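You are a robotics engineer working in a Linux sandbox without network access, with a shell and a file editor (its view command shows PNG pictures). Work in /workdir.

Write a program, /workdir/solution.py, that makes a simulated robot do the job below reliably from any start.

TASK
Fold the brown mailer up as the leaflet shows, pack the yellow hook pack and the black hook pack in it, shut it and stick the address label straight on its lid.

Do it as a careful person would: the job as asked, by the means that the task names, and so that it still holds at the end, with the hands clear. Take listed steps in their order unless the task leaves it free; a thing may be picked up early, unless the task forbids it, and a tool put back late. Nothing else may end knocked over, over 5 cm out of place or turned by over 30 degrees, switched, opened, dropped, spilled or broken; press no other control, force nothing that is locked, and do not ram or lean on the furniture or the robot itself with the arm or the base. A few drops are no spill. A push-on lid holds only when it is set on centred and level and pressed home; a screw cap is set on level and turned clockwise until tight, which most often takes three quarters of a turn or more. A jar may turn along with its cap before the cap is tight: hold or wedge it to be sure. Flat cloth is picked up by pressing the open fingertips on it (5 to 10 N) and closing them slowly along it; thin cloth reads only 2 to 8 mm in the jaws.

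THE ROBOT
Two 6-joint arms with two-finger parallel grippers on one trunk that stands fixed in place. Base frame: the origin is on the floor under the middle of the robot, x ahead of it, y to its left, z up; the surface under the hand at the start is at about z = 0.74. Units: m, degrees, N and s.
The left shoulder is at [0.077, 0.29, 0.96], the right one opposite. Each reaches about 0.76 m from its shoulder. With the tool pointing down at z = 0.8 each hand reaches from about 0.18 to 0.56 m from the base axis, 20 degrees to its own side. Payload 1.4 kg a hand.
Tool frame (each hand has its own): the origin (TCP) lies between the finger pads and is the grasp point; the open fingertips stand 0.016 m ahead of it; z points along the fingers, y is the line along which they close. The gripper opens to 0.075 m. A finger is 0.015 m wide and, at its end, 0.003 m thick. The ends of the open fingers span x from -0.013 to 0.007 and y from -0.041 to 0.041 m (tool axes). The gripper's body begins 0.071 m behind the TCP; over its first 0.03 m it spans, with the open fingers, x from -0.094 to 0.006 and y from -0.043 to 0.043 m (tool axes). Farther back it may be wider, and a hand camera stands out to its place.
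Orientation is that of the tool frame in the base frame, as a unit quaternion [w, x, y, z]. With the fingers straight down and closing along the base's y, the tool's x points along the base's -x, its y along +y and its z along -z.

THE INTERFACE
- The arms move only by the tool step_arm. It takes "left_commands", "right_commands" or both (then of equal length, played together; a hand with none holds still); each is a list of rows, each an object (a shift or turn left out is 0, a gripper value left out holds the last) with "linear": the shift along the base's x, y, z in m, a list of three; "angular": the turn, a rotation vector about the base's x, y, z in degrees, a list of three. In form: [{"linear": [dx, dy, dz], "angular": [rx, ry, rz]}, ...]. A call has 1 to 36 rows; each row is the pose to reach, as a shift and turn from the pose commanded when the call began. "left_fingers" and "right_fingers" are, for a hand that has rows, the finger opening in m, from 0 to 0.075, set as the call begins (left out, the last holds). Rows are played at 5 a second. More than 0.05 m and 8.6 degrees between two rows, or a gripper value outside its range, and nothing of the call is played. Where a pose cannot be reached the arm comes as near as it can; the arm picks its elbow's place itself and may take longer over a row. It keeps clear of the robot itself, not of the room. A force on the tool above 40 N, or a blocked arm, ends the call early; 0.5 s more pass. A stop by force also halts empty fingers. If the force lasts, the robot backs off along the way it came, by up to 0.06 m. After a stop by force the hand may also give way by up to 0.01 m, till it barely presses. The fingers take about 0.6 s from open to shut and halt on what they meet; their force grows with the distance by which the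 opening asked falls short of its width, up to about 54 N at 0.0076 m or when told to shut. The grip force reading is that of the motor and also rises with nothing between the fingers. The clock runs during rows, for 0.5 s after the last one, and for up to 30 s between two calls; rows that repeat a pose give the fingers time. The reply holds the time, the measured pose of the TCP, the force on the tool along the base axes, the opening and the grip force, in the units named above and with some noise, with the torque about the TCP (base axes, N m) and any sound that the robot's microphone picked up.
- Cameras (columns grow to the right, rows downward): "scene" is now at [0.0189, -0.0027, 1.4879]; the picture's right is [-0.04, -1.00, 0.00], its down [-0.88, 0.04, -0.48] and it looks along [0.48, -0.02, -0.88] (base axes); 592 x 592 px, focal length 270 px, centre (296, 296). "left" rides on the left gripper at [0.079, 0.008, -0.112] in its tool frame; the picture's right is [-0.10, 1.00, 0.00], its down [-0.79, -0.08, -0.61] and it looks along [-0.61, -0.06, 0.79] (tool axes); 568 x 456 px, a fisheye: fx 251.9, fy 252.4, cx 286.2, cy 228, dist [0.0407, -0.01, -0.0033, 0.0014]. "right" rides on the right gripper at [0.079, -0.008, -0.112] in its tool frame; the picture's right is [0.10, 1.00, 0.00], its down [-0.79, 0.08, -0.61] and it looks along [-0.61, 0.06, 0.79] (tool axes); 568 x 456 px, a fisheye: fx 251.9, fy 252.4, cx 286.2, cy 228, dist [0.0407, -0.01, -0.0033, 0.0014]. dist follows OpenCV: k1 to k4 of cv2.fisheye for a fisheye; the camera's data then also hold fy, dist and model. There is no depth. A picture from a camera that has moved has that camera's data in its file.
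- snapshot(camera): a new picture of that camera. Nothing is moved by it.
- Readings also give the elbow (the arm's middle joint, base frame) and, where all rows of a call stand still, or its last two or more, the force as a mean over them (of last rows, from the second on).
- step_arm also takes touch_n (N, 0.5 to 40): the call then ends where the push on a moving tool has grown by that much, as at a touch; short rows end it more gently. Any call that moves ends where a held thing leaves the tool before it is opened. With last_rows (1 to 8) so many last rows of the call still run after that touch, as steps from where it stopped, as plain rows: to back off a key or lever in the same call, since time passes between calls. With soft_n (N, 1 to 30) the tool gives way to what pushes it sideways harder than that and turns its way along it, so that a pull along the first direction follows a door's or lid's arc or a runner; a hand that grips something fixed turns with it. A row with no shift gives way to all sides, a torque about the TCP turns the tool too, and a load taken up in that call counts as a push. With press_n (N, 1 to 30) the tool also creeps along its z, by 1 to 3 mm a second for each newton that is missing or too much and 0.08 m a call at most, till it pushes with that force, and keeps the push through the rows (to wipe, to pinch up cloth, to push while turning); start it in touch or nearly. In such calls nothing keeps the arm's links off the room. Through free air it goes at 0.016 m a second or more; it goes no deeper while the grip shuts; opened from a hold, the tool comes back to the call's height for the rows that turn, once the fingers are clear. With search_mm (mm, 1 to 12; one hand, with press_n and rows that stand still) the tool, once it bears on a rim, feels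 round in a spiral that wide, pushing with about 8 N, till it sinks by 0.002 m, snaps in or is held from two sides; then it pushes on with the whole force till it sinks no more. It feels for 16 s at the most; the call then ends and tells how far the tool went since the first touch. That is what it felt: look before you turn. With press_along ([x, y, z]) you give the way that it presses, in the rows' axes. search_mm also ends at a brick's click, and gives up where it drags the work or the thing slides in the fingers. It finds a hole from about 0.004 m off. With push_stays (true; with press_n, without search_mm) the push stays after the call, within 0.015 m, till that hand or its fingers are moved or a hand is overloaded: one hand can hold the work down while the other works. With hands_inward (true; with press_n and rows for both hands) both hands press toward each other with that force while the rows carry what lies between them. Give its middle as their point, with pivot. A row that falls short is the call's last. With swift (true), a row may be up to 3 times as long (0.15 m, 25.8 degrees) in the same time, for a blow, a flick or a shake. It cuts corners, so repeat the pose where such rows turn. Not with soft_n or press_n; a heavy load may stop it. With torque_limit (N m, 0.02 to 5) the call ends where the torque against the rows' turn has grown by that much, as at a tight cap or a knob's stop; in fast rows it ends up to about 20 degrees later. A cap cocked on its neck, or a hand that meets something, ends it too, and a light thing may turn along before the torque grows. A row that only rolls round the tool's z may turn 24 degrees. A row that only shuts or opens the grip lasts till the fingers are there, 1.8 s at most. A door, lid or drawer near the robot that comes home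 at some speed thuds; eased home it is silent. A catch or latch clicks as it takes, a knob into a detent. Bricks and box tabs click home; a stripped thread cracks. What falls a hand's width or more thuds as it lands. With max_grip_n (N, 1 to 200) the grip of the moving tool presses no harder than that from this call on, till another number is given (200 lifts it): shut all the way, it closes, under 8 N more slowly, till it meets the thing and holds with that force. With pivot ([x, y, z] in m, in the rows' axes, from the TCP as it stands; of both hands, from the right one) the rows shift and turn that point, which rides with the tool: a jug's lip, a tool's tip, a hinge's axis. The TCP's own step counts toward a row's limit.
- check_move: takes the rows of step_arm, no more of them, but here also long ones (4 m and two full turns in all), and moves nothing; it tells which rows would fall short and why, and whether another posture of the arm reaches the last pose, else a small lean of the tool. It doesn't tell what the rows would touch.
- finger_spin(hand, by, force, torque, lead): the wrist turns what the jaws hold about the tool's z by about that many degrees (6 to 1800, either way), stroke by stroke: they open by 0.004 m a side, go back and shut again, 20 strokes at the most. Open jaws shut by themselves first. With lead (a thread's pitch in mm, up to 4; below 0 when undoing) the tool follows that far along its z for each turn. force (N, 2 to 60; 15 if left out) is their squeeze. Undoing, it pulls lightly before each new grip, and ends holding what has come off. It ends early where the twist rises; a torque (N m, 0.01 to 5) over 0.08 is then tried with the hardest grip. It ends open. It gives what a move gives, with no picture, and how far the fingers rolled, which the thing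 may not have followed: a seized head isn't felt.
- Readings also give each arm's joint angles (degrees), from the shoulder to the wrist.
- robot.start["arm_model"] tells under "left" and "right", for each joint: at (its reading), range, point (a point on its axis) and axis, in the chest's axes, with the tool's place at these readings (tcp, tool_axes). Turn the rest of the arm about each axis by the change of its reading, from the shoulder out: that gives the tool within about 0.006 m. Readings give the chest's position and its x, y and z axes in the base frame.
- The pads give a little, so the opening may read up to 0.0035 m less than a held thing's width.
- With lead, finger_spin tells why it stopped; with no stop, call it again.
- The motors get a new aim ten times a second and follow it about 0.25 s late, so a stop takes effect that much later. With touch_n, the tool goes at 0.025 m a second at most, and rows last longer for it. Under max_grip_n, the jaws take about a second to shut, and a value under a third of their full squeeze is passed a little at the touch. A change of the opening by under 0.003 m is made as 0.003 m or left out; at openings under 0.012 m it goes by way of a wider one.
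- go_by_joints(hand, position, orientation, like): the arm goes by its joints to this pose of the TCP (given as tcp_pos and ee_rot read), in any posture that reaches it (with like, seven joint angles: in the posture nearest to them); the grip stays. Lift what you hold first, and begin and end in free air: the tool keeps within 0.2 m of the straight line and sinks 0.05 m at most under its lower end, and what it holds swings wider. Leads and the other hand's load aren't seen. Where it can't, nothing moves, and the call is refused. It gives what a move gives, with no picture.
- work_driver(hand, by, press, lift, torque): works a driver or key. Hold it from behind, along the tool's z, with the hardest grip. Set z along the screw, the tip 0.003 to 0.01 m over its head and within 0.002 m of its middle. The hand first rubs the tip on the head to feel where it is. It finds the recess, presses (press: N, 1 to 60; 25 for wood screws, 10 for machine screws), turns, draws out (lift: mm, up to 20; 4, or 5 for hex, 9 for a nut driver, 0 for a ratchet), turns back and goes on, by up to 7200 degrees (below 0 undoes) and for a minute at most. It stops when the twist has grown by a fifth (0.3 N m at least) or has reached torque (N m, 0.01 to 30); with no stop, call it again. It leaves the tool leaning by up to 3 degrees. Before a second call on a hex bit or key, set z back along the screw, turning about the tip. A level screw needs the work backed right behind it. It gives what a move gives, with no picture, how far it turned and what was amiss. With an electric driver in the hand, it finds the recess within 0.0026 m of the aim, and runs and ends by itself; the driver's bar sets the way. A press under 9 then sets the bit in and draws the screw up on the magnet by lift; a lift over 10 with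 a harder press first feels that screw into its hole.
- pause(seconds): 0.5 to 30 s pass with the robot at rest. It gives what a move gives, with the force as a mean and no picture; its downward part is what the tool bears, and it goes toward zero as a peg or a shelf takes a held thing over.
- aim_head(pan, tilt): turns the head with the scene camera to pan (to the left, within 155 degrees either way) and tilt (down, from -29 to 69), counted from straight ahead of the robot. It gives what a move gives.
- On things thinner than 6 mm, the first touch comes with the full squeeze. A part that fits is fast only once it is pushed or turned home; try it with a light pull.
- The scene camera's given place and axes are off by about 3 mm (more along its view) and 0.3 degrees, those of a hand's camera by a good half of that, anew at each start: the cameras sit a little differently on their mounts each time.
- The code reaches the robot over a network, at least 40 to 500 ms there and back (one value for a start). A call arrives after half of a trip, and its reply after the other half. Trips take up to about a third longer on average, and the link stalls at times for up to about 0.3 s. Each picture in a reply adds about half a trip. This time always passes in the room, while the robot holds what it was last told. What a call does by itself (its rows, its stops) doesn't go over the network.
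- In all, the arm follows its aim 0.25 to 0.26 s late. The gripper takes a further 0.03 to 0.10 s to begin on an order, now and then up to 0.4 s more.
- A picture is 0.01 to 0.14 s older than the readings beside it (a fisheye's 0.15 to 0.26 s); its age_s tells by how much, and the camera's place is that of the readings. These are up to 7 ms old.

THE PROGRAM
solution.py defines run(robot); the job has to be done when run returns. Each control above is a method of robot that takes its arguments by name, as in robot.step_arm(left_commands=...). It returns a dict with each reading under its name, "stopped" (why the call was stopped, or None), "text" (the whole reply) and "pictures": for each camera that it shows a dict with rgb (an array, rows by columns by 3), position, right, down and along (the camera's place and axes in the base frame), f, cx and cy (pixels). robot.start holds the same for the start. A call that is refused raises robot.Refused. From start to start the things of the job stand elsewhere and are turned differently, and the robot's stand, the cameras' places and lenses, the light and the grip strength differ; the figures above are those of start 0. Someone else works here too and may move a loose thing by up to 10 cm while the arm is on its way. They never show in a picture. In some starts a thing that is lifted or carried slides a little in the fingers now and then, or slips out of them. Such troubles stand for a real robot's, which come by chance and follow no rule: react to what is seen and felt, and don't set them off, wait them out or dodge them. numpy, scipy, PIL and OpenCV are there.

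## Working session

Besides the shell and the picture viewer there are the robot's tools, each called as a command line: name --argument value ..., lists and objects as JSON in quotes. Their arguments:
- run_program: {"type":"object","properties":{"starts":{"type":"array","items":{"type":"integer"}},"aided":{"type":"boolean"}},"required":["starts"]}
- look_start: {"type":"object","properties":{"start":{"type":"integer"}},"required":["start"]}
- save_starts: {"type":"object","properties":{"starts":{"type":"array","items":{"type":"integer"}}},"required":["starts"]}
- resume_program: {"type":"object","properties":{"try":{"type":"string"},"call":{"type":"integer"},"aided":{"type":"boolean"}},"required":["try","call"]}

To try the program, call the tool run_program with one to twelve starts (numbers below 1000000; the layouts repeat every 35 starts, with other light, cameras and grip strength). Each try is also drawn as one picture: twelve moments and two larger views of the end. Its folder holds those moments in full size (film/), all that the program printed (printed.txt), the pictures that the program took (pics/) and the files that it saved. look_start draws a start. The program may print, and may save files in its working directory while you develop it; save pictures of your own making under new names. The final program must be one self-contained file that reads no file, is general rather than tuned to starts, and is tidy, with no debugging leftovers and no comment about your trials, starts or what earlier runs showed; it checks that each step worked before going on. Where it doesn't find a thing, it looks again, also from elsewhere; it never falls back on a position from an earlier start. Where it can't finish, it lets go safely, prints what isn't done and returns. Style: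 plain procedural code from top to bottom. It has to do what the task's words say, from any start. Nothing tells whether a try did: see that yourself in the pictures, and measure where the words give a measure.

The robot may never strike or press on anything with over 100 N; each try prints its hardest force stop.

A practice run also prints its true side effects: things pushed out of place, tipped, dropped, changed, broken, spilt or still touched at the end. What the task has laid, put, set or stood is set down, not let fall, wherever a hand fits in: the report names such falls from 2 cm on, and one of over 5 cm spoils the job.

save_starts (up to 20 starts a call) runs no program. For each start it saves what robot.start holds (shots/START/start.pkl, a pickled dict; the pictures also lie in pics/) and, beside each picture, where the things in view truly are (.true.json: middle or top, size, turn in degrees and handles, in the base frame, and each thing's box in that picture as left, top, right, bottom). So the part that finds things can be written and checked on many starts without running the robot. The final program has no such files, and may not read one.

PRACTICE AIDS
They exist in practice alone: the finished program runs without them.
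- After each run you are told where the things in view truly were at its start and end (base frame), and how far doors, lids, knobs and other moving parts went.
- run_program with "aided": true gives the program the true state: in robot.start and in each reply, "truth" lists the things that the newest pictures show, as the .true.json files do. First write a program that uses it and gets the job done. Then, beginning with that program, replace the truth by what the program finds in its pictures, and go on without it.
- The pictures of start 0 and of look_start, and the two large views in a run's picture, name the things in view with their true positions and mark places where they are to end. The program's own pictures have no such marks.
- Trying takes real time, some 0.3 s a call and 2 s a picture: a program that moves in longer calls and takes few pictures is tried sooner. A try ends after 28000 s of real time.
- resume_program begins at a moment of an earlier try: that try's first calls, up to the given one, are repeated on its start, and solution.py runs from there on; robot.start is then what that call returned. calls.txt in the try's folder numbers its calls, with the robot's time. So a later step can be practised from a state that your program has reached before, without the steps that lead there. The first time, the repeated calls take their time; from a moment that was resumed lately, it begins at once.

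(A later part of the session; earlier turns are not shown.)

```bash
cd /workdir && cat src/h_fold.py dev/harness.py dev/build.py dev/dry.py
```

```text
# ---------------------------------------------------------------- folding

def other(hand):
    return "left" if hand == "right" else "right"


def at(tip, pointing, camera_side, finger=(0, 0, 0)):
    """A tool pose from the mailer's frame. finger leads from between the fingertips to the one that is put at tip."""
    R = hand_pose((0, 0, 0), pointing, camera_side)[:3, :3]
    point = TIP + vec(0, np.linalg.norm(finger) * np.sign(R[:, 1] @ finger), 0)
    S["pt"] = point
    return S["box"] @ hand_pose(tip, pointing, camera_side, point)


def along_box(v):
    return S["box"][:3, :3] @ np.asarray(v, float)


def raised(T, height):
    return shifted(T, (0, 0, height))


def backed(T, distance):
    return shifted(T, -distance * T[:3, 2])


def go(targets, fingers=None, speed=0.22):
    """Takes hands through free air to their poses."""
    move({h: swing(h, S["aim"][h], T) for h, T in targets.items()}, speed=speed, fingers=fingers)


def hop(hand, T, over=0.085, width=None):
    """Takes a hand to a pose by way of a height above the table, with its fingertips."""
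    high = lambda A: raised(A, max(0, TABLE + over - apply(A, TIP)[2]))
    start = high(S["aim"][hand])
    move({hand: [start] + swing(hand, start, high(T)) + [T]}, speed=0.22, fingers=None if width is None else {hand: width})


def slanted(hand, tip, lean, pitch=0, roll=0, yaw=0, finger=0.0):
    """The pose of a hand that leans out to its own side and points forward by pitch, with its fingertips at tip.
    Its camera faces the robot at roll 0 and its own side at roll 90; finger above 0 takes the outer fingertip."""
    s = SIDE[hand]
    R = rz(-s * yaw) @ ry(-pitch) @ rx(-s * lean) @ rz(-s * roll)
    return at(tip, R @ (0, 0, -1), R @ (-1, 0, 0), R @ (0, s * finger, 0))


def hold(hand, u, v, lean=35, pitch=0, roll=0, force=23):
    """Presses the mailer onto the table with the shut fingers."""
    T = slanted(hand, (u, v, CARD), lean, pitch, roll)
    q = motor_joints(hand, T)[0]
    give = arm_frames(hand, q + wind_up(hand, q, vec(0, 0, -force)))[4] @ inv(arm_frames(hand, q)[4])
    force *= min(1, 22 / np.linalg.norm(rotvec(give[:3, :3])))
    hop(hand, raised(T, 0.025), width=0)
    move({hand: [T, (T, (0, 0, -force))]}, speed=0.08)
    S["hold"] = hand, T, force


def let_go(height=0.03):
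    hand, T, _ = S.pop("hold")
    move({hand: [T, raised(T, height)]}, speed=0.12)


def work(hand, steps, **options):
    """Moves a hand through poses and forces, while the holding hand pushes the other way."""
    steps = [step if isinstance(step, tuple) else (step, np.zeros(3)) for step in steps]
    paths = {hand: steps}
    if "hold" in S:
        holder, T, force = S["hold"]
        paths[holder] = [(T, vec(-0.5 * push[0], -0.5 * push[1], -force)) for _, push in steps]
    return move(paths, **options)


def insist(hand, limit, rounds=2, rest=2):
    """Pushes harder, up to a limit, till the fingertips are where they are aimed."""
    for _ in range(rounds):
        q = motor_joints(hand, S["aim"][hand])[0]
        tip = lambda force: apply(arm_frames(hand, q + wind_up(hand, q, force))[4], TIP)
        give = np.stack([tip(0.1 * axis) - tip(np.zeros(3)) for axis in np.eye(3)], 1) / 0.1
        error = apply(S["aim"][hand], TIP) - apply(tool(hand), TIP)
        if np.linalg.norm(error) < 0.0015:
            return
        push = S["push"][hand] + np.linalg.solve(give, error)
        work(hand, [(S["aim"][hand], push * min(1, limit / np.linalg.norm(push)))], rest=rest)


def tangent(name, angle):
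    return along_box((crease_frame(name) @ pose(ry(-angle)))[:3, 2])


def outward(name, angle):
    return along_box((crease_frame(name) @ pose(ry(-angle)))[:3, 0])


def angle_at(name, point):
    """The angle at which a panel passes through a point of the base frame."""
    x, _, z = apply(inv(S["box"] @ crease_frame(name)), point)
    return (np.degrees(np.arctan2(z, x)) + 90) % 360 - 90


def feel_table(hand, T):
    """Sets the fingertip on the table at pose T, and gives how much higher than thought it lies."""
    move({hand: [raised(T, 0.008), T, (T, (0, 0, -3))]}, speed=0.06, rest=1)
    return tool(hand)[2, 3] - T[2, 3]


def flick(hand, name, u):
    """Pushes a fingertip against a flat ear's edge and drags the edge up, so that it stays a little up."""
    edge = lambda a, r=0.053: slanted(hand, on_arc(name, a, r, -SIDE[hand] * u, 0.0015), 8, finger=0.03)
    go({hand: raised(edge(0, 0.06), 0.03)}, {hand: 0.06})
    level = feel_table(hand, edge(0, 0.06))
    start, down, inward = raised(edge(0, 0.06), level), vec(0, 0, -1.5), -5 * outward(name, 0)
    work(hand, [raised(start, 0.002), start, (start, down), (raised(edge(0), level), down + inward)], speed=0.02, rest=2)
    work(hand, [(raised(edge(0), level), inward)], rest=2)
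    work(hand, [(raised(edge(a), level), 1.2 * tangent(name, a) - 5 * outward(name, a)) for a in (8, 16, 24, 32)],
         speed=0.03, rest=8)
    brief(hand,name)
    work(hand, [raised(edge(32), level), raised(edge(32, 0.065), level)], speed=0.08)
    return level


def spring(name, angle):
    """The moment (N m) with which a crease resists at this angle."""
    length = np.ptp(apply(inv(PANELS[name][1]), PANELS[name][2])[:, 1])
    return 0.014 * length * np.clip(angle - S["angles"][name], 0, 8 + 0.39 * max(angle, 0))


def bend(hand, name, way, speed=0.07, rest=0, behind=0.0045, finger=0.0):
    """Pushes a panel round its crease with the fingertips. way: rows of angle, radius, along, lean, pitch, roll."""
    way = np.array(way, float)
    legs = [np.linspace(a, b, 1 + max(1, int(abs(b[0] - a[0]) / 12)))[1:] for a, b in zip(way, way[1:])]
    steps = []
    for angle, radius, along, *attitude in np.vstack([way[:1]] + legs):
        T = slanted(hand, on_arc(name, angle, radius, along, behind), *attitude, finger=finger)
        steps.append((T, spring(name, angle) / radius * tangent(name, angle)))
        check(hand, T, {name: angle})
    work(hand, steps, speed=speed, rest=rest)


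def drag(goal, spots):
    """Presses both hands on the mailer, at spots in its own frame, and slides it to the goal pose."""
    ways = {h: [hand_pose(apply(between(S["box"], goal, f), (*spots[h], CARD)), (0, -0.4 * SIDE[h], -1), (-1, 0.6 * SIDE[h], 0))
                for f in np.linspace(0, 1, 7)] for h in HANDS}
    go({h: raised(way[0], 0.04) for h, way in ways.items()}, {h: 0 for h in HANDS})
    paths = {}
    for hand, way in ways.items():
        pull = 1.8 * (way[-1][:3, 3] - way[-2][:3, 3]) / (np.linalg.norm(way[-1][:3, 3] - way[-2][:3, 3]) + 0.001)
        down = vec(0, 0, -8)
        paths[hand] = [way[0], (way[0], down)] + [(T, down + pull) for T in way[1:]] + [(way[-1], down), way[-1], raised(way[-1], 0.04)]
    move(paths, speed=0.08)


def lift_by_ear(hand):
    """Gets under a front ear, pinches it and lifts the front wall by it. Tells whether the ear was caught."""
    s, name = SIDE[hand], hand + " front ear"
    level = flick(hand, name, -0.08)
    under = lambda a, r, u, lean, w: raised(slanted(hand, on_arc(name, a, r, s * u, 0.0015), lean, finger=w / 2), level)
    work(hand, [raised(under(0, 0.066, 0.085, 25, 0.03), 0.015)], fingers={hand: 0.03})
    work(hand, [raised(under(0, r, 0.085, 30, 0.03), 0.0015) for r in (0.064, 0.045)], speed=0.04)
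    brief(hand,name)
    work(hand, [under(20, 0.04, 0.088, 38, 0.03), under(35, 0.032, 0.094, 42, 0.03), under(48, 0.026, 0.097, 42, 0.018)], speed=0.05)
    pinch = under(48, 0.026, 0.097, 42, 0.003)
    work(hand, [pinch], fingers={hand: 0}, rest=3)
    brief(hand,name)
    caught = opening(hand) > 0.001
    if caught:
        crease = S["box"] @ crease_frame("front")
        turned = lambda a: crease @ pose(ry(-a)) @ inv(crease) @ pinch
        work(hand, [(turned(a), vec(0, 0, 2.5)) for a in (5, 15, 30, 40)], speed=0.05, rest=8)
        work(hand, [turned(20)])
    work(hand, [S["aim"][hand]], fingers={hand: 0.02}, rest=2)
    work(hand, [backed(S["aim"][hand], 0.06)])
    return caught


def take_front_wall(hand):
    """Pinches the standing front wall from above."""
    angle = S["angles"]["front"]
    T = slanted(hand, on_arc("front", angle, 0.032, -0.03 * SIDE[hand]), 30, 90 - angle, 90)
    go({hand: backed(T, 0.055)}, {hand: 0.035})
    move({hand: T}, speed=0.1)
    grip({hand: 0})
    return T

import pickle as _pk, base64 as _b64, zlib as _zl
np.set_printoptions(precision=1, suppress=True, linewidth=200)
class _Count:
    def __init__(s, r, n): s._r = r; s.n = n; s.start = r.start; s.Refused = r.Refused; s.truth = {}; s.last=None
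    def __getattr__(s, k):
        f = getattr(s._r, k)
        def g(*a, **kw):
            out = f(*a, **kw); s.n += 1
            if isinstance(out, dict):
                s.last = out.get('truth')
                extra = [l for l in out.get('text', '').split('\n') if any(w in l for w in ('stopped', 'reach', 'leant', 'sound', 'click', 'heard', 'clear', 'left the', 'thud', 'slid'))]
                if extra and k!="check_move": print('  !', s.n, ' | '.join(extra)[:300])
            return out
        return g
SHORT = {'front wall': 'F', 'back wall': 'B', 'lid': 'Lid', 'tuck flap': 'T', 'left front ear': 'lfe', 'right front ear': 'rfe', 'left back ear': 'lbe', 'right back ear': 'rbe',
         'left outer wall': 'lo', 'left wall top': 'lt', 'left inner wall': 'li', 'right outer wall': 'ro', 'right wall top': 'rt', 'right inner wall': 'ri', 'left lid wing': 'lw', 'right lid wing': 'rw'}
def truth():
    d = {}
    for t in S['robot'].last or []:
        if t['name'] == 'brown mailer': d['box'] = t
        elif t['name'][13:] in SHORT: d[SHORT[t['name'][13:]]] = t['now']
        elif t['name'] == 'address label': d['label'] = t
    return d
def tell(tag=''):
    d = truth(); b = d.get('box')
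    s = ' '.join(f"{k}={d[k]:.0f}" for k in SHORT.values() if k in d and abs(d[k]) > 0.6)
    print(f"[{S['robot'].n}] {tag}:", s, moved(b))
def where(h, pt=None):
    pt = S.get('pt', TIP) if pt is None else pt
    B = S['box']; T = inv(B) @ tool(h); A = inv(B) @ S['aim'][h]
    print(' ', h[0], 'tip', apply(T, pt) * 1000, 'aim', apply(A, pt) * 1000, 'F', B[:3, :3].T @ S['reply'][h + '_ft_force'], 'w %.1f' % (opening(h) * 1000), 'rot', rotvec(T[:3,:3]@A[:3,:3].T))
def checkpoint(name):
    d = {k: v for k, v in S.items() if k != 'robot'}
    d['reply'] = {k: v for k, v in d['reply'].items() if k != 'pictures'}
    _pk.dump((S['robot'].n, d), open(f'ck_{name}.pkl', 'wb')); print('CHECKPOINT', name, S['robot'].n)
def dev_begin(robot):
    if _STATE:
        n, d = _pk.loads(_zl.decompress(_b64.b64decode(_STATE))); S['push']={h:np.zeros(3) for h in HANDS}; S.update(d); S['robot'] = _Count(robot, n); return True
    begin(_Count(robot, 0)); return False
def keep(name, obj): _pk.dump(obj, open(name + '.pkl', 'wb'))
def moved(b):
    if not b: return ''
    s = '| box %s %s t%s' % (b['centre'], b['yaw'] + 90, b['tilt'])
    if s == S.get('_moved'): return ''
    S['_moved'] = s; return s

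LONG={'F':'front','B':'back','Lid':'lid','T':'flap',**{a[0]+k:f'{a} {n}' for a in HANDS for k,n in dict(fe='front ear',be='back ear',o='outer',t='top',i='inner',w='wing').items()}}
def check(*a,**k): pass
def sync(tag='',**dry):
    if globals().get('DRY'): S['angles'].update({LONG[k]:v for k,v in dry.items()}); return
    d=truth(); b=d.get('box'); tell(tag)
    S['angles'].update({LONG[k]:v for k,v in dry.items()})
    S['angles'].update({n:d[k] for k,n in LONG.items() if k in d})
    if b:
        T=on_table(b['centre'][0],b['centre'][1],b['yaw']+90)
        if '_off' not in S: S['_off']=S['box'][:3,3]-T[:3,3]
        S['box']=shifted(T,S['_off'])

def brief(hand,name):
    p=apply(inv(S['box']@crease_frame(name))@tool(hand),S['pt'])*1000; F=(S['box']@crease_frame(name))[:3,:3].T@S['reply'][hand+'_ft_force']; k=[k for k,n in LONG.items() if n==name][0]
    print(f'({p[0]:.1f},{p[2]+1.5:.1f}|{F[0]:.0f},{F[2]:.0f}|{truth().get(k,-99):.1f})',end=' ')
import sys,glob,pickle,base64,zlib
# build.py experiment.py [checkpoint.pkl]
src=''.join(open(f).read() for f in sorted(glob.glob('/workdir/src/[a-y]_*.py')))
st=''
if len(sys.argv)>2:
    raw=open(sys.argv[2],'rb').read(); st=base64.b64encode(zlib.compress(raw)).decode(); print('resume at call',pickle.loads(raw)[0])
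open('/workdir/solution.py','w').write(src+open('/workdir/dev/harness.py').read()+f'\n_STATE={st!r}\n'+open(sys.argv[1]).read())
compile(open('/workdir/solution.py').read(),'s','exec')
# dry run of solution.py on an ideal robot: reach, wrist distance, hand-hand and hand-table clearance
import runpy,sys,numpy as np,io,contextlib,os
from scipy.spatial import cKDTree
from scipy.spatial.transform import Rotation
G=runpy.run_path('/workdir/solution.py'); G=G['run'].__globals__; S=G['S']
C={'__name__':'x'}; exec(open('/workdir/dev/col.py').read().replace('step=0.003','step=0.006'),C)
import functools,pickle
FR,X=pickle.load(open('/workdir/dev/spheres.pkl','rb'))
parts=functools.lru_cache(None)(lambda h,w:np.vstack(list(C['parts'](h,w).values())))
class Any(dict):
    def __missing__(s,k): return 90.
class R:
    Refused=Exception; start={}; n=0
    def step_arm(s,**k):
        rep=dict(S['reply']); rep.update(stopped=None,text='',truth=[]); rows={}
        for h in('left','right'):
            if h+'_fingers' in k: rep[h+'_gripper_width']=k[h+'_fingers']
            Cm=S['command'][h]
            rows[h]=[G['pose'](G['turn'](r['angular'])@Cm[:3,:3],Cm[:3,3]+r['linear']) for r in k.get(h+'_commands',[])]
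            if rows[h]:
                q=G['motor_joints'](h,S['aim'][h])[0]; T=G['arm_frames'](h,q)[4]
                rep[h+'_tcp_pos']=T[:3,3]; rep[h+'_ee_rot']=np.roll(Rotation.from_matrix(T[:3,:3]).as_quat(),1)
        n=max(map(len,rows.values())); worst=[999]*4; mar={}; plate=99
        for i in sorted(set(list(range(0,n,2))+[n-1])):
            fr={};P={}
            for h in rows:
                q,m=G['joints_for'](h,rows[h][i] if rows[h] else S['command'][h]); fr[h]=G['arm_frames'](h,q)
                if m<mar.get(h,(99,))[0]: mar[h]=(round(m),np.round(q))
                P[h]=G['apply'](G['true_pose'](h,q),parts(h,round(float(rep[h+'_gripper_width']),2)))
                plate=min(plate,1000*np.maximum(P[h][:,0]-0.162,P[h][:,2]-0.856).min())
            Q={h:np.array([G['apply'](fr[h][k],c[:3]/1000)*1000 for k,c in zip(FR,X)]) for h in fr}
            d=[(np.linalg.norm(Q['left'][:,None]-Q['right'][None],axis=-1)-X[:,3,None]-X[None,:,3]).min(),999]
            d+=[cKDTree(P['left']).query(P['right'],distance_upper_bound=.05)[0].min()*1000]
            worst[:3]=np.minimum(worst[:3],d)
        if all(rows.values()) or 1:
            A={h:G['apply'](S['aim'][h],parts(h,round(float(rep[h+'_gripper_width']),2))) for h in rows}; ga=cKDTree(A['left']).query(A['right'],distance_upper_bound=.05)[0].min()*1000
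        bad=[f'plate {plate:.0f}']*int(plate<3)+[f'aims {ga:.0f}']*int(ga<15)+[f'{h} margin {m}' for h,m in mar.items() if m[0]<2]+[f'arms {worst[0]:.0f}']*int(worst[0]<15)+[f'hands {worst[2]:.0f}']*int(worst[2]<12 and not any(np.any(S['push'][h][:2]) for h in rows))
        if bad:
            import traceback
            st=[f for f in traceback.extract_stack() if f.filename.endswith('solution.py') and f.name not in('play','move','g')]
            msg='>'.join(f'{f.name}:{f.lineno}' for f in st)+f' {st[-1].line[:40]} -> '+'; '.join(bad)
            key=tuple(f.lineno for f in st)
            if key!=getattr(s,'ln',0): sys.stderr.write(msg+'\n')
            s.ln=key
        return rep
    def pause(s,**k): return dict(S['reply'])
PART=functools.lru_cache(None)(lambda h,w:C['parts'](h,w))
def gaps(h,T,w,ang):
    import cv2
    out=[]; T=G['inv'](S['box'])@T; tip=G['apply'](T,S['pt'])
    for part,P in PART(h,round(float(w),3)).items():
        P=G['apply'](T,P); P=P[np.linalg.norm(P-tip,axis=1)>0.012]
        out.append((P[:,2].min()*1000,part,'table'))
        for n,(par,cr,ol) in G['PANELS'].items():
            Q=G['apply'](G['inv'](G['placing'](n,ang)),P); Q=Q[abs(Q[:,2]-0.0015)<0.012]
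            Q=Q[np.all((Q[:,:2]>ol[:,:2].min(0)-.012)&(Q[:,:2]<ol[:,:2].max(0)+.012),1)]
            if len(Q):
                c=(ol[:,:2]*1000).astype(np.float32); e=np.array([max(0,-cv2.pointPolygonTest(c,(float(q[0]*1000),float(q[1]*1000)),True)) for q in Q])
                out.append((np.hypot(e,(Q[:,2]-0.0015)*1000).min()-1.5,part,n))
    return sorted(out)
def check(h,T,ang={},w=None,tag=''):
    g=gaps(h,T,S['reply'][h+'_gripper_width'] if w is None else w,{**S['angles'],**ang})
    if 'hold' in S and S['hold'][0]!=h:
        pt=S['pt']; S['pt']=G['TIP']; g+=[(a,'HOLD '+b,c) for a,b,c in gaps(S['hold'][0],S['hold'][1],0,{**S['angles'],**ang}) if c not in('table','floor','front') and not c.endswith('outer')]; S['pt']=pt
    bad=[f'{b}/{c} {a:.0f}' for a,b,c in sorted(g) if a<(5 if c not in ang else 4 if b[0]!='f' else -9)]
    key=[x.rsplit(' ',1)[0] for x in bad]; same=key==getattr(check,'k',None); check.k=key
    if bad and not same: sys.stderr.write(f'  gap {tag}{ {k:round(v) for k,v in ang.items()} }: '+', '.join(bad[:4])+'\n')
G['check']=check
G['look']=lambda c:None; G['truth']=lambda:Any(box=None); G['checkpoint']=lambda n:None; G['DRY']=True
os.chdir('/tmp')
with contextlib.redirect_stdout(io.StringIO()): G['run'](R())
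print('dry ok')
```

```bash
cd /workdir && cat dev/x5.py dev/x7.py dev/x8.py dev/x9.py dev/att.py dev/show.py; cat runs/043_start0/printed.txt; python3 dev/show.py 043 hand
```

```text
def run(robot):
    dev_begin(robot); robot=S['robot']; S['angles']={n:0. for n in PANELS}
    hand,holder='right','left'; s=SIDE[hand]
    move({hand:S['aim'][hand]}); sync()
    goal=on_table(0.39,0.0,6)
    drag(goal,{h:(0,SIDE[h]*0.13) for h in HANDS})
    if globals().get('DRY'): S['box']=goal
    sync('dragged')
    hold(holder,-0.035,-s*0.02,40)
    print(lift_by_ear(hand)); let_go(); sync('ear',F=16,rfe=25)
    hold(holder,0.03,-s*0.02,40)
    al=-s*0.03; a0=S['angles']['front']
    def P(a,out=0):
        T=slanted(hand,on_arc('front',a,0.061,al,0.0015)-[0.005+out,0,0],25,20,90)
        return backed(T,-0.011)
    go({hand:raised(P(a0,0.012),0.04)},{hand:0}); 
    push=lambda a:(P(a),along_box(4*ry(-min(30,90-a))[:,0]))
    work(hand,[P(a0,0.012),P(a0,0.002),push(a0+2),push(40)],speed=0.06); where(hand); tell(40)
    work(hand,[push(55),push(70)],speed=0.06); where(hand); tell(70)
    bend(hand,'front',[(85,0.049,al,25,20,90),(120,0.048,al,30,10,90)],0.2); where(hand); tell(120)
    bend(hand,'front',[(120,0.048,al,30,10,90),(145,0.048,al,30,5,90)],0.2,rest=20); where(hand); tell(145); look(hand)
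    bend(hand,'front',[(145,0.048,al,30,5,90),(70,0.05,al,30,20,90)],0.0); work(hand,[raised(S['aim'][hand],0.06)])
    let_go(0.09); sync('rel',F=85); look(hand)
    checkpoint('a')
def run(robot):
    dev_begin(robot); robot=S['robot']
    hand,holder='left','right'; s=SIDE[hand]; wing=hand+' wing'
    flat=hand_pose((0.172,s*0.09,0.0015),(-0.08,-s,0),(-1,0,0))
    def W(th,phi,e): return S['box']@placing(wing,{**S['angles'],'back':th,'lid':phi-th,wing:e})@flat
    el=lambda a:np.sign(a)*min(abs(a),8+0.37*abs(a))
    def step(th,phi,e): return W(th,phi,e),(0.0035*el(th)-0.003*el(phi-th))/0.061*tangent('back',th)
    def fork(th,r,beta,delta,lag,w,v=0.066,behind=0.0015):
        C=crease_frame('back')@pose(ry(-th)); R=rz(s*beta)@rx(-s*delta)@ry(lag)
        T=hand_pose((0,0,0),R@(0,-s,0),R@(-1,0,0))[:3,:3]
        S['pt']=pt=vec(0.007,-np.sign(T[2,1])*w/2,0.016)
        return S['box']@C@pose(T,vec(r,s*v,-behind)-T@pt)
    fstep=lambda th,r,*a:(fork(th,r,*a),0.004*max(0,min(th-50,el(th)))/r*tangent('back',th))
    G=inv(S['box'])@take_front_wall(holder); sync('pinched')
    C=crease_frame('front'); air=on_table(0.375,0.0,14)@pose(rx(s*15),(0,0,0.05))
    jaw=raised(air@inv(S['box'])@W(0,0,10),-0.02)
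    hop(hand,backed(jaw,0.07),width=0.07,over=0.1)
    move({holder:[raised(S['box']@G,0.025),air@C@pose(ry(11))@inv(C)@G]},speed=0.08,rest=2); tell('lifted')
    move({hand:jaw},speed=0.1); grip({hand:0}); S['pt']=TIP; where(hand); tell('pinch')
    assert opening(hand)>0.001 or globals().get('DRY')
    S['box']=on_table(0.39,0.0,4); G=S['box']@G
    move({holder:[raised(G,0.02),G],hand:[raised(W(20,20,26),0.01),W(24,24,26)]},speed=0.08); grip({holder:0.03},2); move({holder:backed(G,0.045)})
    hold(holder,-0.02,-0.0,15,20,90); sync('held',B=24); S['pt']=TIP
    work(hand,[step(*a) for a in [(24,24,26),(42,39,26),(60,54,20),(80,70,15),(97,85,12)]],speed=0.07,rest=3); where(hand); tell(97)
    work(hand,[W(75,70,12),W(55,52,12)],speed=0.07); tell('rest')
    let_go(0.06); hold(holder,-0.03,-s*0.125,40); sync('held',B=55)
    w=0.05
    work(hand,[fork(52,0.11,-5,-8,0,w,0.09,0.006)],fingers={hand:w},speed=0.05,rest=2); tell('open')
    work(hand,[fork(50,0.078,-12,-5,15,w,0.066,0.008)],speed=0.07); tell('slid'); look(hand)
    work(hand,[fstep(70,0.078,-15,0,20,w),fstep(90,0.078,-15,0,25,w)],speed=0.07); where(hand); tell(90)
    work(hand,[fstep(105,0.078,-17,8,27,w),fstep(120,0.078,-20,15,30,w)],speed=0.07); where(hand); tell(120)
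    w=0.035
    work(hand,[fstep(135,0.078,-28,18,25,w),fstep(148,0.078,-35,20,20,w)],speed=0.07,fingers={hand:w},rest=2); where(hand); tell(148)
    insist(hand,8); where(hand); print(S['push'][hand]); robot.pause(seconds=4); tell(148); look('scene')
    work(hand,[fork(135,0.078,-28,18,25,w),fork(120,0.078,-20,15,25,w),fork(95,0.078,-15,0,15,w),fork(80,0.078,-15,0,5,w)],speed=0.07); tell('back')
    move({hand:backed(S['aim'][hand],0.08)}); let_go(0.09); sync('rel',B=85); look('scene')
    checkpoint('b')
def run(robot):
    dev_begin(robot); robot=S['robot']; S['angles']['back']=83
    hand,holder='right','left'; s=SIDE[hand]
    G=lambda a:slanted(holder,on_arc('front',a,0.032,s*0.055),35,90-a,90)
    a=S['angles']['front']
    hop(holder,backed(G(a),0.05),width=0.035,over=0.1); move({holder:G(a)},speed=0.1); grip({holder:0})
    move({holder:[(G(70),(0,0,-3)),(G(88),(0,0,-5)),(G(88),(0,0,-8))]},speed=0.08); S['hold']=holder,G(88),8; S['pt']=TIP; where(holder); sync('front',F=88); S['angles']['back']=87
    n=hand+' back ear'; al=-s*0.073; r=0.042
    hop(hand,slanted(hand,on_arc(n,-10,0.07,al,0.012),55,10,0),width=0)
    work(hand,[slanted(hand,on_arc(n,-10,r,al,0.012),55,10,0)])
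    way=[(0,r,al,55,12,0),(30,r,al,55,30,-15),(60,r,al,38,42,-20),(90,r,al,35,44,-20),(115,r,al,33,42,20),(135,r,al,30,28,75),(158,r,al,35,24,90)]
    bend(hand,n,way[:3]); where(hand); tell(60)
    bend(hand,n,way[2:5]); where(hand); tell(115); S['angles']['back']=80
    bend(hand,n,way[4:],rest=10); where(hand); tell(158); look(hand)
    work(hand,[S['aim'][hand],slanted(hand,on_arc(n,120,0.055,al+0.02,0.005),35,30,90),slanted(hand,(-0.01,s*0.09,0.085),40,20,90)]); sync('rel',rbe=88)
    n=hand+' front ear'; al=s*0.1; a=S['angles'][n]-12
    way=[(a,0.04,al,50,15,90),(75,0.04,al,50,15,90),(100,0.04,al,50,0,90),(125,0.04,al,45,-10,90),(152,0.04,al,40,-10,90)]
    hop(hand,slanted(hand,on_arc(n,a,0.04,al,0.0045),50,15,90))
    bend(hand,n,way[:2]); where(hand); tell(75)
    bend(hand,n,way[1:],rest=10); where(hand); tell(152); look(hand)
    work(hand,[slanted(hand,on_arc(n,110,0.045,al,0.005),45,0,90),slanted(hand,(-0.01,s*0.1,0.09),45,10,90)]); sync('rel',rfe=88); where(holder,TIP); look(hand)
    checkpoint('c')
def run(robot):
    dev_begin(robot); robot=S['robot']
    hand,holder='right','left'; s=SIDE[hand]
    _,G,force=S['hold']
    A=dict(S['angles'])
    def P(a,t,i,r,u,b=0.004):
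        return apply(placing(hand+' inner',{**A,hand+' outer':a,hand+' top':t,hand+' inner':i}),(u,s*(0.1561+r),0.0015-b))
    def N(a,t,i): return along_box(rx(s*(a+t+i))[:,2])
    under=lambda v:slanted(hand,(-0.03,s*v,0.007),50,35,-20)
    hop(hand,raised(under(0.235),0.01),width=0)
    E=S['box']@pose(p=(0,-s*0.088,0)); up=E@pose(rx(s*11))@inv(E)@G
    move({holder:[(G,(0,0,-2)),up]},speed=0.08,rest=1); tell('tilted')
    move({hand:[under(0.235),under(0.19)]},speed=0.1); look(hand)
    move({holder:[G,(G,(0,0,-force))]},speed=0.08); tell('down')
    st=lambda a,t,i,r,u,f,*att,finger=0:(slanted(hand,P(a,t,i,r,u),*att,finger=finger),f*N(a,t,i))
    work(hand,[st(15,2,2,0.038,-0.028,0.2,55,35,-20),st(35,8,6,0.038,-0.025,0.4,60,30,-10),st(50,11,9,0.04,-0.02,0.5,62,25,0)],speed=0.08); where(hand); tell(50)
    w=0.06
    work(hand,[st(60,14,11,0.04,-0.015,0.6,62,25,0,finger=-w/2),st(75,18,14,0.04,-0.015,0.6,62,25,0,finger=-w/2),st(90,22,18,0.04,-0.015,0.8,60,25,0,finger=-w/2)],speed=0.08,fingers={hand:w}); where(hand); tell(90); look(hand)
    work(hand,[st(90,35,30,0.04,-0.015,1,45,25,0,finger=-w/2),st(90,48,42,0.04,-0.015,1.2,34,25,0,finger=-w/2)],speed=0.06,rest=1); where(hand); tell('flat'); look(hand)
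    w=0.046
    work(hand,[st(90,65,60,0.035,-0.015,1.5,21,25,0,finger=-w/2)],speed=0.05,fingers={hand:w},rest=1); where(hand); tell(125); look(hand)
    w=0.026
    work(hand,[st(90,80,78,0.035,-0.015,0.5,6,25,0,finger=-w/2)],speed=0.05,fingers={hand:w},rest=1); where(hand); tell(158); look(hand)
    work(hand,[slanted(hand,(-0.015,s*0.085,0.025),0,25,0)],speed=0.05,fingers={hand:0},rest=4); where(hand); tell('pinch'); look(hand)
    grip({hand:0.04},3); tell('open')
    work(hand,[backed(S['aim'][hand],0.08)]); sync('rel'); look(hand)
    checkpoint('d')
# attitude search: from att import *; best(hand, tip, angles, ...)
import sys,glob,pickle,itertools,functools,numpy as np,cv2
exec(''.join(open(f).read() for f in sorted(glob.glob('/workdir/src/[a-y]_*.py'))))
np.set_printoptions(precision=1, suppress=True, linewidth=200)
_C={'__name__':'x'}; exec(open('/workdir/dev/col.py').read().replace('step=0.003','step=0.005'),_C)
PART=functools.lru_cache(None)(lambda h,w:_C['parts'](h,w))
S.update(error={h:np.zeros(20) for h in HANDS},box=on_table(0.39,0,0),angles={n:0. for n in PANELS})
LONG={'F':'front','B':'back','Lid':'lid','T':'flap',**{a[0]+k:f'{a} {n}' for a in HANDS for k,n in dict(fe='front ear',be='back ear',o='outer',t='top',i='inner',w='wing').items()}}
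def setang(**k): S['angles'].update({LONG[a]:v for a,v in k.items()})
def _poly(Q,ol):
    a=ol[:,:2]; b=np.roll(a,-1,0); d=b-a; t=np.clip(((Q[:,None,:2]-a)*d).sum(-1)/((d*d).sum(-1)+1e-12),0,1)
    e=np.linalg.norm(Q[:,None,:2]-a-t[...,None]*d,axis=-1).min(1)
    y=Q[:,None,1]; cr=((a[:,1]>y)!=(b[:,1]>y))&(Q[:,None,0]<a[:,0]+(y-a[:,1])*d[:,0]/(d[:,1]+1e-15))
    return np.where(cr.sum(1)%2,0,e)
def gaps(h,T,w=0,near=0.014,skip=()):
    out=[]; Tb=inv(S['box'])@T; tips=apply(Tb,[TIP+[0,w/2,0],TIP-[0,w/2,0]])
    fr={n:inv(placing(n,S['angles'])) for n in PANELS if n not in skip}
    for part,P0 in PART(h,round(float(w),3)).items():
        W=apply(T,P0); out.append((1000*np.maximum(W[:,0]-0.162,W[:,2]-0.856).min(),part,'plate'))
        P=apply(Tb,P0); P=P[np.linalg.norm(P[:,None]-tips,axis=-1).min(1)>near]
        out.append((P[:,2].min()*1000,part,'table'))
        for n,F in fr.items():
            ol=PANELS[n][2]; Q=apply(F,P); Q=Q[abs(Q[:,2]-0.0015)<0.03]
            Q=Q[np.all((Q[:,:2]>ol[:,:2].min(0)-.03)&(Q[:,:2]<ol[:,:2].max(0)+.03),1)]
            if len(Q): out.append((1000*np.hypot(_poly(Q,ol),Q[:,2]-0.0015).min()-1.5,part,n))
    return sorted(out)
def margin(h,f,spread=((0,0,0),(0.02,0,4),(-0.015,0,-4))):
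    B=S['box']; m=[]
    for dx,dy,da in spread:
        S['box']=on_table(B[0,3]+dx,B[1,3]+dy,yaw_of(B)+da); m.append(joints_for(h,f())[1])
    S['box']=B; return min(m)
def best(h,tip,leans,pitches,rolls,yaws=(0,),w=0,finger=0.,n=4,skip=(),near=0.014,cap=8):
    res=[]
    for a in itertools.product(leans,pitches,rolls,yaws):
        f=lambda:slanted(h,tip,*a,finger=finger); m=margin(h,f)
        if m<-3: res.append((m-50,a,m,None,None)); continue
        g=gaps(h,f(),w,near,skip); res.append((min(m,cap)+min(g[0][0],cap)+3*min(m,g[0][0],cap)+0.01*(m+g[0][0]),a,m,g[0],joints_for(h,f())[0]))
    res.sort(key=lambda r:-r[0]); print('tip',np.array(tip)*1000)
    for sc,a,m,g,q in res[:n]: print('  ',a,'margin %.0f'%m,'' if g is None else 'gap %.0f %s/%s'%g,'' if q is None else np.round(q))
from scipy.spatial import cKDTree
_FR,_X=pickle.load(open('/workdir/dev/spheres.pkl','rb'))
def arms(P):
    Q={}
    for h,T in P.items():
        fr=arm_frames(h,joints_for(h,T)[0]); Q[h]=np.array([apply(fr[k],c[:3]/1000)*1000 for k,c in zip(_FR,_X)])
    return (np.linalg.norm(Q['left'][:,None]-Q['right'][None],axis=-1)-_X[:,3,None]-_X[None,:,3]).min()
def path(h,stations,grid,w=0,finger=0.,holder=None,cap=14,step=0.12,near=0.014):
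    """stations: list of (angles dict, tip function); DP over attitude grid"""
    A=np.array(list(itertools.product(*grid)),float); D=np.abs(A[:,None]-A[None]).sum(-1)
    if holder is not None: tree=cKDTree(apply(holder,np.vstack(list(PART(other(h),0.003).values()))))
    tot=np.zeros(len(A)); back=[]; info=[]
    for ang,tip in stations:
        setang(**ang); p=tip(); c=np.zeros(len(A)); inf=[None]*len(A)
        for i,a in enumerate(A):
            f=lambda:slanted(h,p,*a,finger=finger); m=margin(h,f)
            if m<0: c[i]=500-m; inf[i]=f'm{m:.0f}'; continue
            T=f(); g=gaps(h,T,w,near); LN=[LONG[k] for k in ang]
            g=min((x[0]+(9 if x[2] in LN and x[1][0]=='f' else 0),*x) for x in g)
            hh=am=99
            if holder is not None:
                hh=min(99,tree.query(apply(T,np.vstack(list(PART(h,round(w,3)).values()))[::3]),distance_upper_bound=.04)[0].min()*1000); am=arms({h:T,other(h):holder})
            c[i]=sum(max(0,cap-x)**2 for x in (m,g[0],hh-5,am-10)); inf[i]=f'm{m:.0f} g{g[1]:.0f} {g[2]}/{g[3]} hands{hh:.0f} arms{am:.0f}'
        M=tot[None]+step*D*(len(back)>0)+0.002*D**2*(len(back)>0); back.append(M.argmin(1)); tot=M.min(1)+c; info.append((ang,p,inf))
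    i=tot.argmin(); out=[]
    for b,(ang,p,inf) in zip(back[::-1],info[::-1]): out.append(f'{ang} tip {np.round(p*1000)} {A[i]} {inf[i]}'); i=b[i]
    print('\n'.join(out[::-1]))
import sys,glob,cv2,numpy as np,os
# show.py run [cam] [from:to] ; montage of the run's pictures
run=sys.argv[1]; cam=sys.argv[2] if len(sys.argv)>2 else 'all'
fs=[f for f in sorted(glob.glob(f'/workdir/runs/{run}*/pics/*.png')) if not os.path.basename(f).startswith('000') and (cam=='all' or cam in os.path.basename(f) or (cam=='hand' and 'scene' not in f))]
if len(sys.argv)>3: fs=eval('fs['+sys.argv[3]+']') if ':' in sys.argv[3] else [fs[int(i)] for i in sys.argv[3].split(',')]
ims=[]
for f in fs:
    im=cv2.imread(f)
    if 'scene' in f:
        c=[int(x) for x in os.environ.get('C','285,290,95').split(',')]
        im=cv2.resize(im[c[1]-c[2]:c[1]+c[2],c[0]-c[2]*5//4:c[0]+c[2]*5//4],(480,384),interpolation=cv2.INTER_CUBIC)
    else: im=im[::-1,::-1][60:444,44:524]
    im=(255*(im/255.)**0.75).astype(np.uint8).copy()
    cv2.putText(im,os.path.basename(f)[:-4],(5,18),0,0.6,(0,0,255),2); ims.append(im)
n=min(len(ims),3 if len(ims) in (3,5,6,9) else 4)
while len(ims)%n: ims.append(np.zeros_like(ims[0]))
M=np.vstack([np.hstack(ims[i:i+n]) for i in range(0,len(ims),n)])
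if M.shape[1]>1500: M=cv2.resize(M,None,fx=1500/M.shape[1],fy=1500/M.shape[1],interpolation=cv2.INTER_AREA)
cv2.imwrite('/workdir/dev/m.png',M); print(len(fs))
[117] tilted: F=88 B=72 rfe=90 lbe=-1 lo=2 lt=7 rt=1 ri=1 | box [0.376, 0.0, 0.764] 5.0 t9
[120] down: F=88 B=72 rfe=90 lbe=-1 lo=1 lt=1 li=1 ro=10 rt=6 ri=5 | box [0.376, 0.003, 0.741] 5.0 t0
  r tip [ -21.5 -149.1   87.9] aim [ -20.  -148.2   90.5] F [-0.4 -1.5 -1.9] w 0.0 rot [-0.5  0.2 -0.1]
[121] 50: F=88 B=72 rfe=90 lbe=-1 rbe=91 lo=1 lt=1 ro=50 rt=8 ri=8 
  r tip [-16.7 -65.8 100.2] aim [-15.  -63.  102.1] F [ 1.9 -3.2 -0.1] w 59.4 rot [-0.4  0.1 -0.5]
[122] 90: F=88 rfe=90 lbe=-1 rbe=92 lo=1 lt=1 ro=90 rt=19 ri=13 
  r tip [-17.1 -43.3  71.5] aim [-15.  -43.1  71.2] F [ 0.3 -2.6  1.7] w 59.4 rot [0.3 0.6 0. ]
[124] flat: F=88 B=72 rfe=90 rbe=101 lo=1 lt=1 ro=90 rt=64 ri=23 
  r tip [-10.6 -45.8  54.8] aim [-15.  -51.1  48.7] F [-2.8 -0.7  3.9] w 45.8 rot [ 1.5 -0.5  0.2]
[126] 125: F=88 B=72 rfe=90 rbe=96 lt=1 ro=90 rt=51 ri=64 
  r tip [ -8.4 -59.3  47.3] aim [-15.  -64.7  32.8] F [-4.  -3.1  8.6] w 27.3 rot [ 1.8 -1.4  0.4]
[128] 158: F=88 B=72 rfe=90 rbe=93 lt=1 ro=90 rt=37 ri=101 
  r tip [ -7.5 -75.9  44. ] aim [-15. -85.  25.] F [-5.2 -4.9 12.8] w 20.6 rot [ 1.8 -1.6  1.1]
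[130] pinch: F=88 B=73 rfe=90 rbe=89 lt=1 ro=90 rt=34 ri=114 
[132] open: F=88 B=73 rfe=90 rbe=89 lt=1 ro=89 rt=36 ri=103 
[133] rel: F=88 B=73 rfe=90 lbe=-1 rbe=87 lt=1 ro=51 rt=32 ri=61 | box [0.376, 0.002, 0.741] 5.0 t0
CHECKPOINT d 134
8
```

View /workdir/dev/m.png

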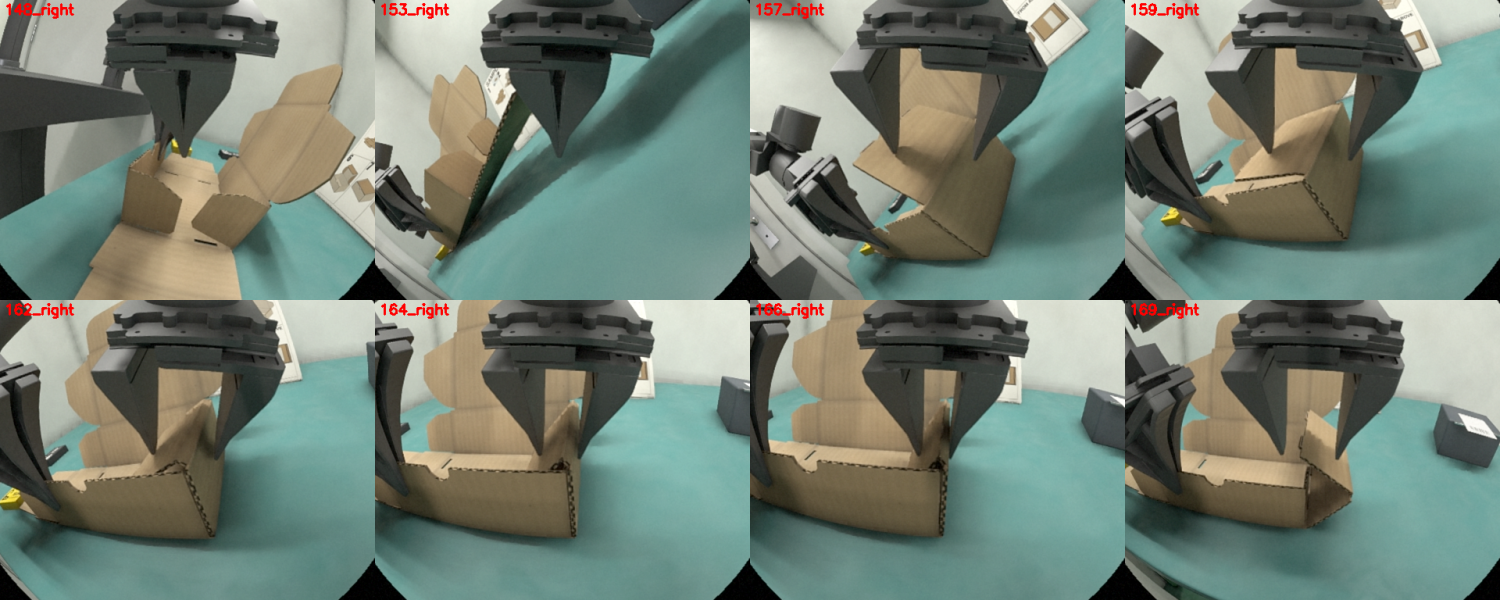

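```bash
cd /workdir && cat runs/042_start0/printed.txt; echo; cat runs/041_start0/printed.txt; echo; cat runs/040_start0/printed.txt; ls runs/043_start0 runs/043_start0/film | head -40
```

```text
  l tip [-59.7  49.5  33.3] aim [-57.6  55.   33.5] F [ 0.3 -0.3  8.4] w 2.0 rot [-1.3  0.8 -0.7]
[102] front: F=88 rfe=21 lbe=-1 rbe=-1 rt=1 ri=1 | box [0.373, -0.004, 0.741] 4.0 t0
  r tip [  26.4 -112.9   19.9] aim [  23.3 -109.9   19.8] F [ 2.3 -1.9 -3.1] w 0.0 rot [-0.2 -0.5 -0.6]
[105] 60: F=89 rfe=21 lbe=-1 rbe=54 rt=1 ri=1 | box [0.372, -0.003, 0.741] 4.0 t0
  r tip [ 17.5 -71.4  20.2] aim [ 17.5 -71.3  20.1] F [-0.9 -1.4 -1.3] w 0.0 rot [ 0.1 -0.1  0.1]
[106] 115: F=89 B=76 rfe=21 rbe=120 rt=1 ri=1 
  r tip [ 43.4 -45.6  22.8] aim [ 39.8 -47.7  21.2] F [-3.  -1.5  1.3] w 0.0 rot [ 0.3 -1.1  0.1]
[107] 158: F=89 B=72 rfe=21 rbe=163 rt=1 
[109] rel: F=89 rfe=21 lbe=-1 rbe=91 rt=1 ri=1 
  r tip [ -21.2 -103.2   42.5] aim [-20.  -99.7  45.8] F [-4.7 -0.4  2.2] w 0.0 rot [-0.5  0.6 -0.4]
[111] 75: F=89 rfe=78 lbe=-1 rbe=91 rt=1 ri=1 | box [0.372, -0.003, 0.742] 4.0 t0
  r tip [-40.2 -52.2  46.2] aim [-34.7 -51.8  45.5] F [ 2.5  0.3 -2. ] w 0.0 rot [0.2 1.1 0.2]
[112] 152: F=89 B=72 rfe=161 lbe=-1 rbe=91 rt=1 | box [0.372, -0.003, 0.741] 4.0 t0
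[114] rel: F=89 rfe=90 lbe=-1 rbe=91 rt=1 ri=1 
  l tip [-56.6  46.6  33.2] aim [-53.8  50.6  33.5] F [-0.5  1.1  8.7] w 2.0 rot [-1.   1.1 -1.1]
CHECKPOINT c 115

  l tip [-65.8  50.3  28. ] aim [-57.1  50.   33.5] F [-0.6 -0.6 12.6] w 2.0 rot [ 0.   2.2 -0.9]
[102] front: F=89 rfe=21 lbe=-1 rbe=-1 rt=1 ri=1 | box [0.373, -0.003, 0.742] 4.0 t0
  r tip [  43.6 -116.6   47.3] aim [  23.4 -103.6   43.3] F [ 3.8 -5.8  0. ] w 0.0 rot [-2.  -3.5 -2.9]
[105] 70: F=90 B=98 rfe=21 rbe=15 rt=1 ri=1 | box [0.372, -0.003, 0.742] 3.0 t0
  r tip [ 45.  -91.   53.7] aim [ 21.4 -71.3  43.6] F [ 1.1 -6.3  0.9] w 0.0 rot [-1.5 -4.  -5.4]
[106] 115: F=92 rfe=21 lbe=-1 rbe=38 rt=1 ri=1 rw=46 | box [0.371, 0.013, 0.741] 8.0 t0
  r tip [ 71.6 -62.5  59.8] aim [ 42.6 -47.1  41. ] F [-1.4 -6.1  4.6] w 0.0 rot [-0.3 -5.7 -5.2]
[107] 160: F=92 B=82 Lid=3 rfe=21 rbe=28 rt=1 rw=106 
[109] rel: F=92 rfe=21 lbe=-1 rbe=28 rt=1 ri=1 rw=59 | box [0.369, 0.012, 0.742] 6.0 t0
  r tip [ -19.2 -101.3   42. ] aim [-17.5 -99.7  43.7] F [-3.1 -1.9  0.8] w 0.0 rot [ 0.1  0.1 -0. ]
[111] 75: F=92 rfe=80 lbe=-1 rbe=28 rt=1 ri=1 rw=59 | box [0.369, 0.012, 0.741] 6.0 t0
  r tip [-46.1 -48.5  45.1] aim [-37.1 -49.   44.3] F [ 3.7  0.  -1.6] w 0.0 rot [0.5 1.7 0.1]
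[112] 160: F=92 B=81 rfe=172 lbe=-1 rbe=28 rt=1 rw=59 | box [0.369, 0.012, 0.742] 6.0 t0
[115] rel: F=92 B=80 rfe=97 lbe=-1 rbe=28 rt=1 rw=58 
CHECKPOINT c 116

[70] pinched: F=58 rfe=21 lbe=1 lo=1 rt=1 | box [0.387, 0.008, 0.742] -3.0 t0
[72] lifted: F=47 rfe=21 lbe=1 lo=1 ro=4 rt=2 ri=1 lw=1 | box [0.369, -0.008, 0.784] 14.0 t14
  l tip [125.4 120.   55.8] aim [126.5 119.8  56.9] F [-3.  -0.8  1.7] w 2.0 rot [-0.2  0.4  0.2]
[74] pinch: F=46 Lid=3 rfe=21 lbe=1 lo=1 ro=4 rt=2 lw=11 | box [0.368, -0.008, 0.783] 14.0 t14
[79] held: F=59 B=19 Lid=4 rfe=21 lbe=1 lo=1 ro=1 lw=27 | box [0.381, -0.005, 0.741] 4.0 t0
  l tip [ 55.2  90.7 119.4] aim [ 51.1  89.7 116.6] F [ 4.  -0.3  2.1] w 2.0 rot [-0.3 -2.4 -0.1]
[80] 97: F=59 B=87 Lid=2 rfe=21 lbe=1 lo=1 ro=1 lw=12 
[81] rest: F=59 B=53 Lid=1 rfe=21 lbe=1 lo=1 ro=1 lw=13 
[84] held: F=59 B=52 Lid=1 rfe=21 lbe=1 rt=1 ri=1 lw=13 | box [0.379, -0.005, 0.742] 4.0 t0
[85] open: F=59 B=48 Lid=1 rfe=21 lbe=1 rt=1 ri=1 lw=13 
[86] slid: B=47 Lid=1 rfe=21 lbe=1 rt=1 ri=1 lw=13 
  l tip [57.5 66.9 78.3] aim [58.  66.  79.5] F [ 4.6 -0.5 -1.9] w 50.8 rot [-0.1 -0.5 -0.1]
[88] 90: B=91 Lid=1 rfe=21 lbe=1 ro=1 rt=1 ri=1 lw=12 | box [0.379, -0.005, 0.743] 4.0 t1
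  l tip [16.5 67.7 67.6] aim [18.8 66.  69.8] F [4.6 0.1 0.1] w 50.5 rot [ 0.6  0.5 -0. ]
[89] 120: Lid=1 rfe=21 lbe=1 rt=1 ri=1 lw=9 | box [0.379, -0.005, 0.742] 4.0 t0
  l tip [-7.1 71.2 48.1] aim [-8.9 66.  44.1] F [ 0.4 12.3  9.5] w 34.5 rot [-0.3 -1.5 -0.5]
[90] 148: rfe=21 lbe=-6 rbe=-6 rt=1 ri=1 lw=5 | box [0.377, -0.006, 0.741] 5.0 t0
  l tip [-6.7 72.  46.5] aim [-8.9 66.  44.1] F [-4.1 13.9 11.5] w 34.5 rot [ 0.1 -1.8 -0.6]
[ 2.9 -5.  -5.5]
[93] 148: rfe=21 lbe=-12 rbe=-12 rt=1 ri=1 lw=5 
[95] back: B=83 Lid=1 rfe=21 lbe=-1 rbe=-1 rt=1 ri=1 lw=9 | box [0.377, -0.006, 0.742] 5.0 t0
[97] rel: rfe=21 lbe=-1 rbe=-1 rt=1 ri=1 lw=9 | box [0.377, -0.006, 0.741] 5.0 t0
CHECKPOINT b 98
runs/043_start0:
calls.txt
ck_d.pkl
film
film.png
pics
printed.txt
solution.py

runs/043_start0/film:
00_206s.png
01_206s.png
02_218s.png
03_218s.png
04_231s.png
05_231s.png
06_245s.png
07_245s.png
08_259s.png
09_259s.png
10_267s.png
11_267s.png
```

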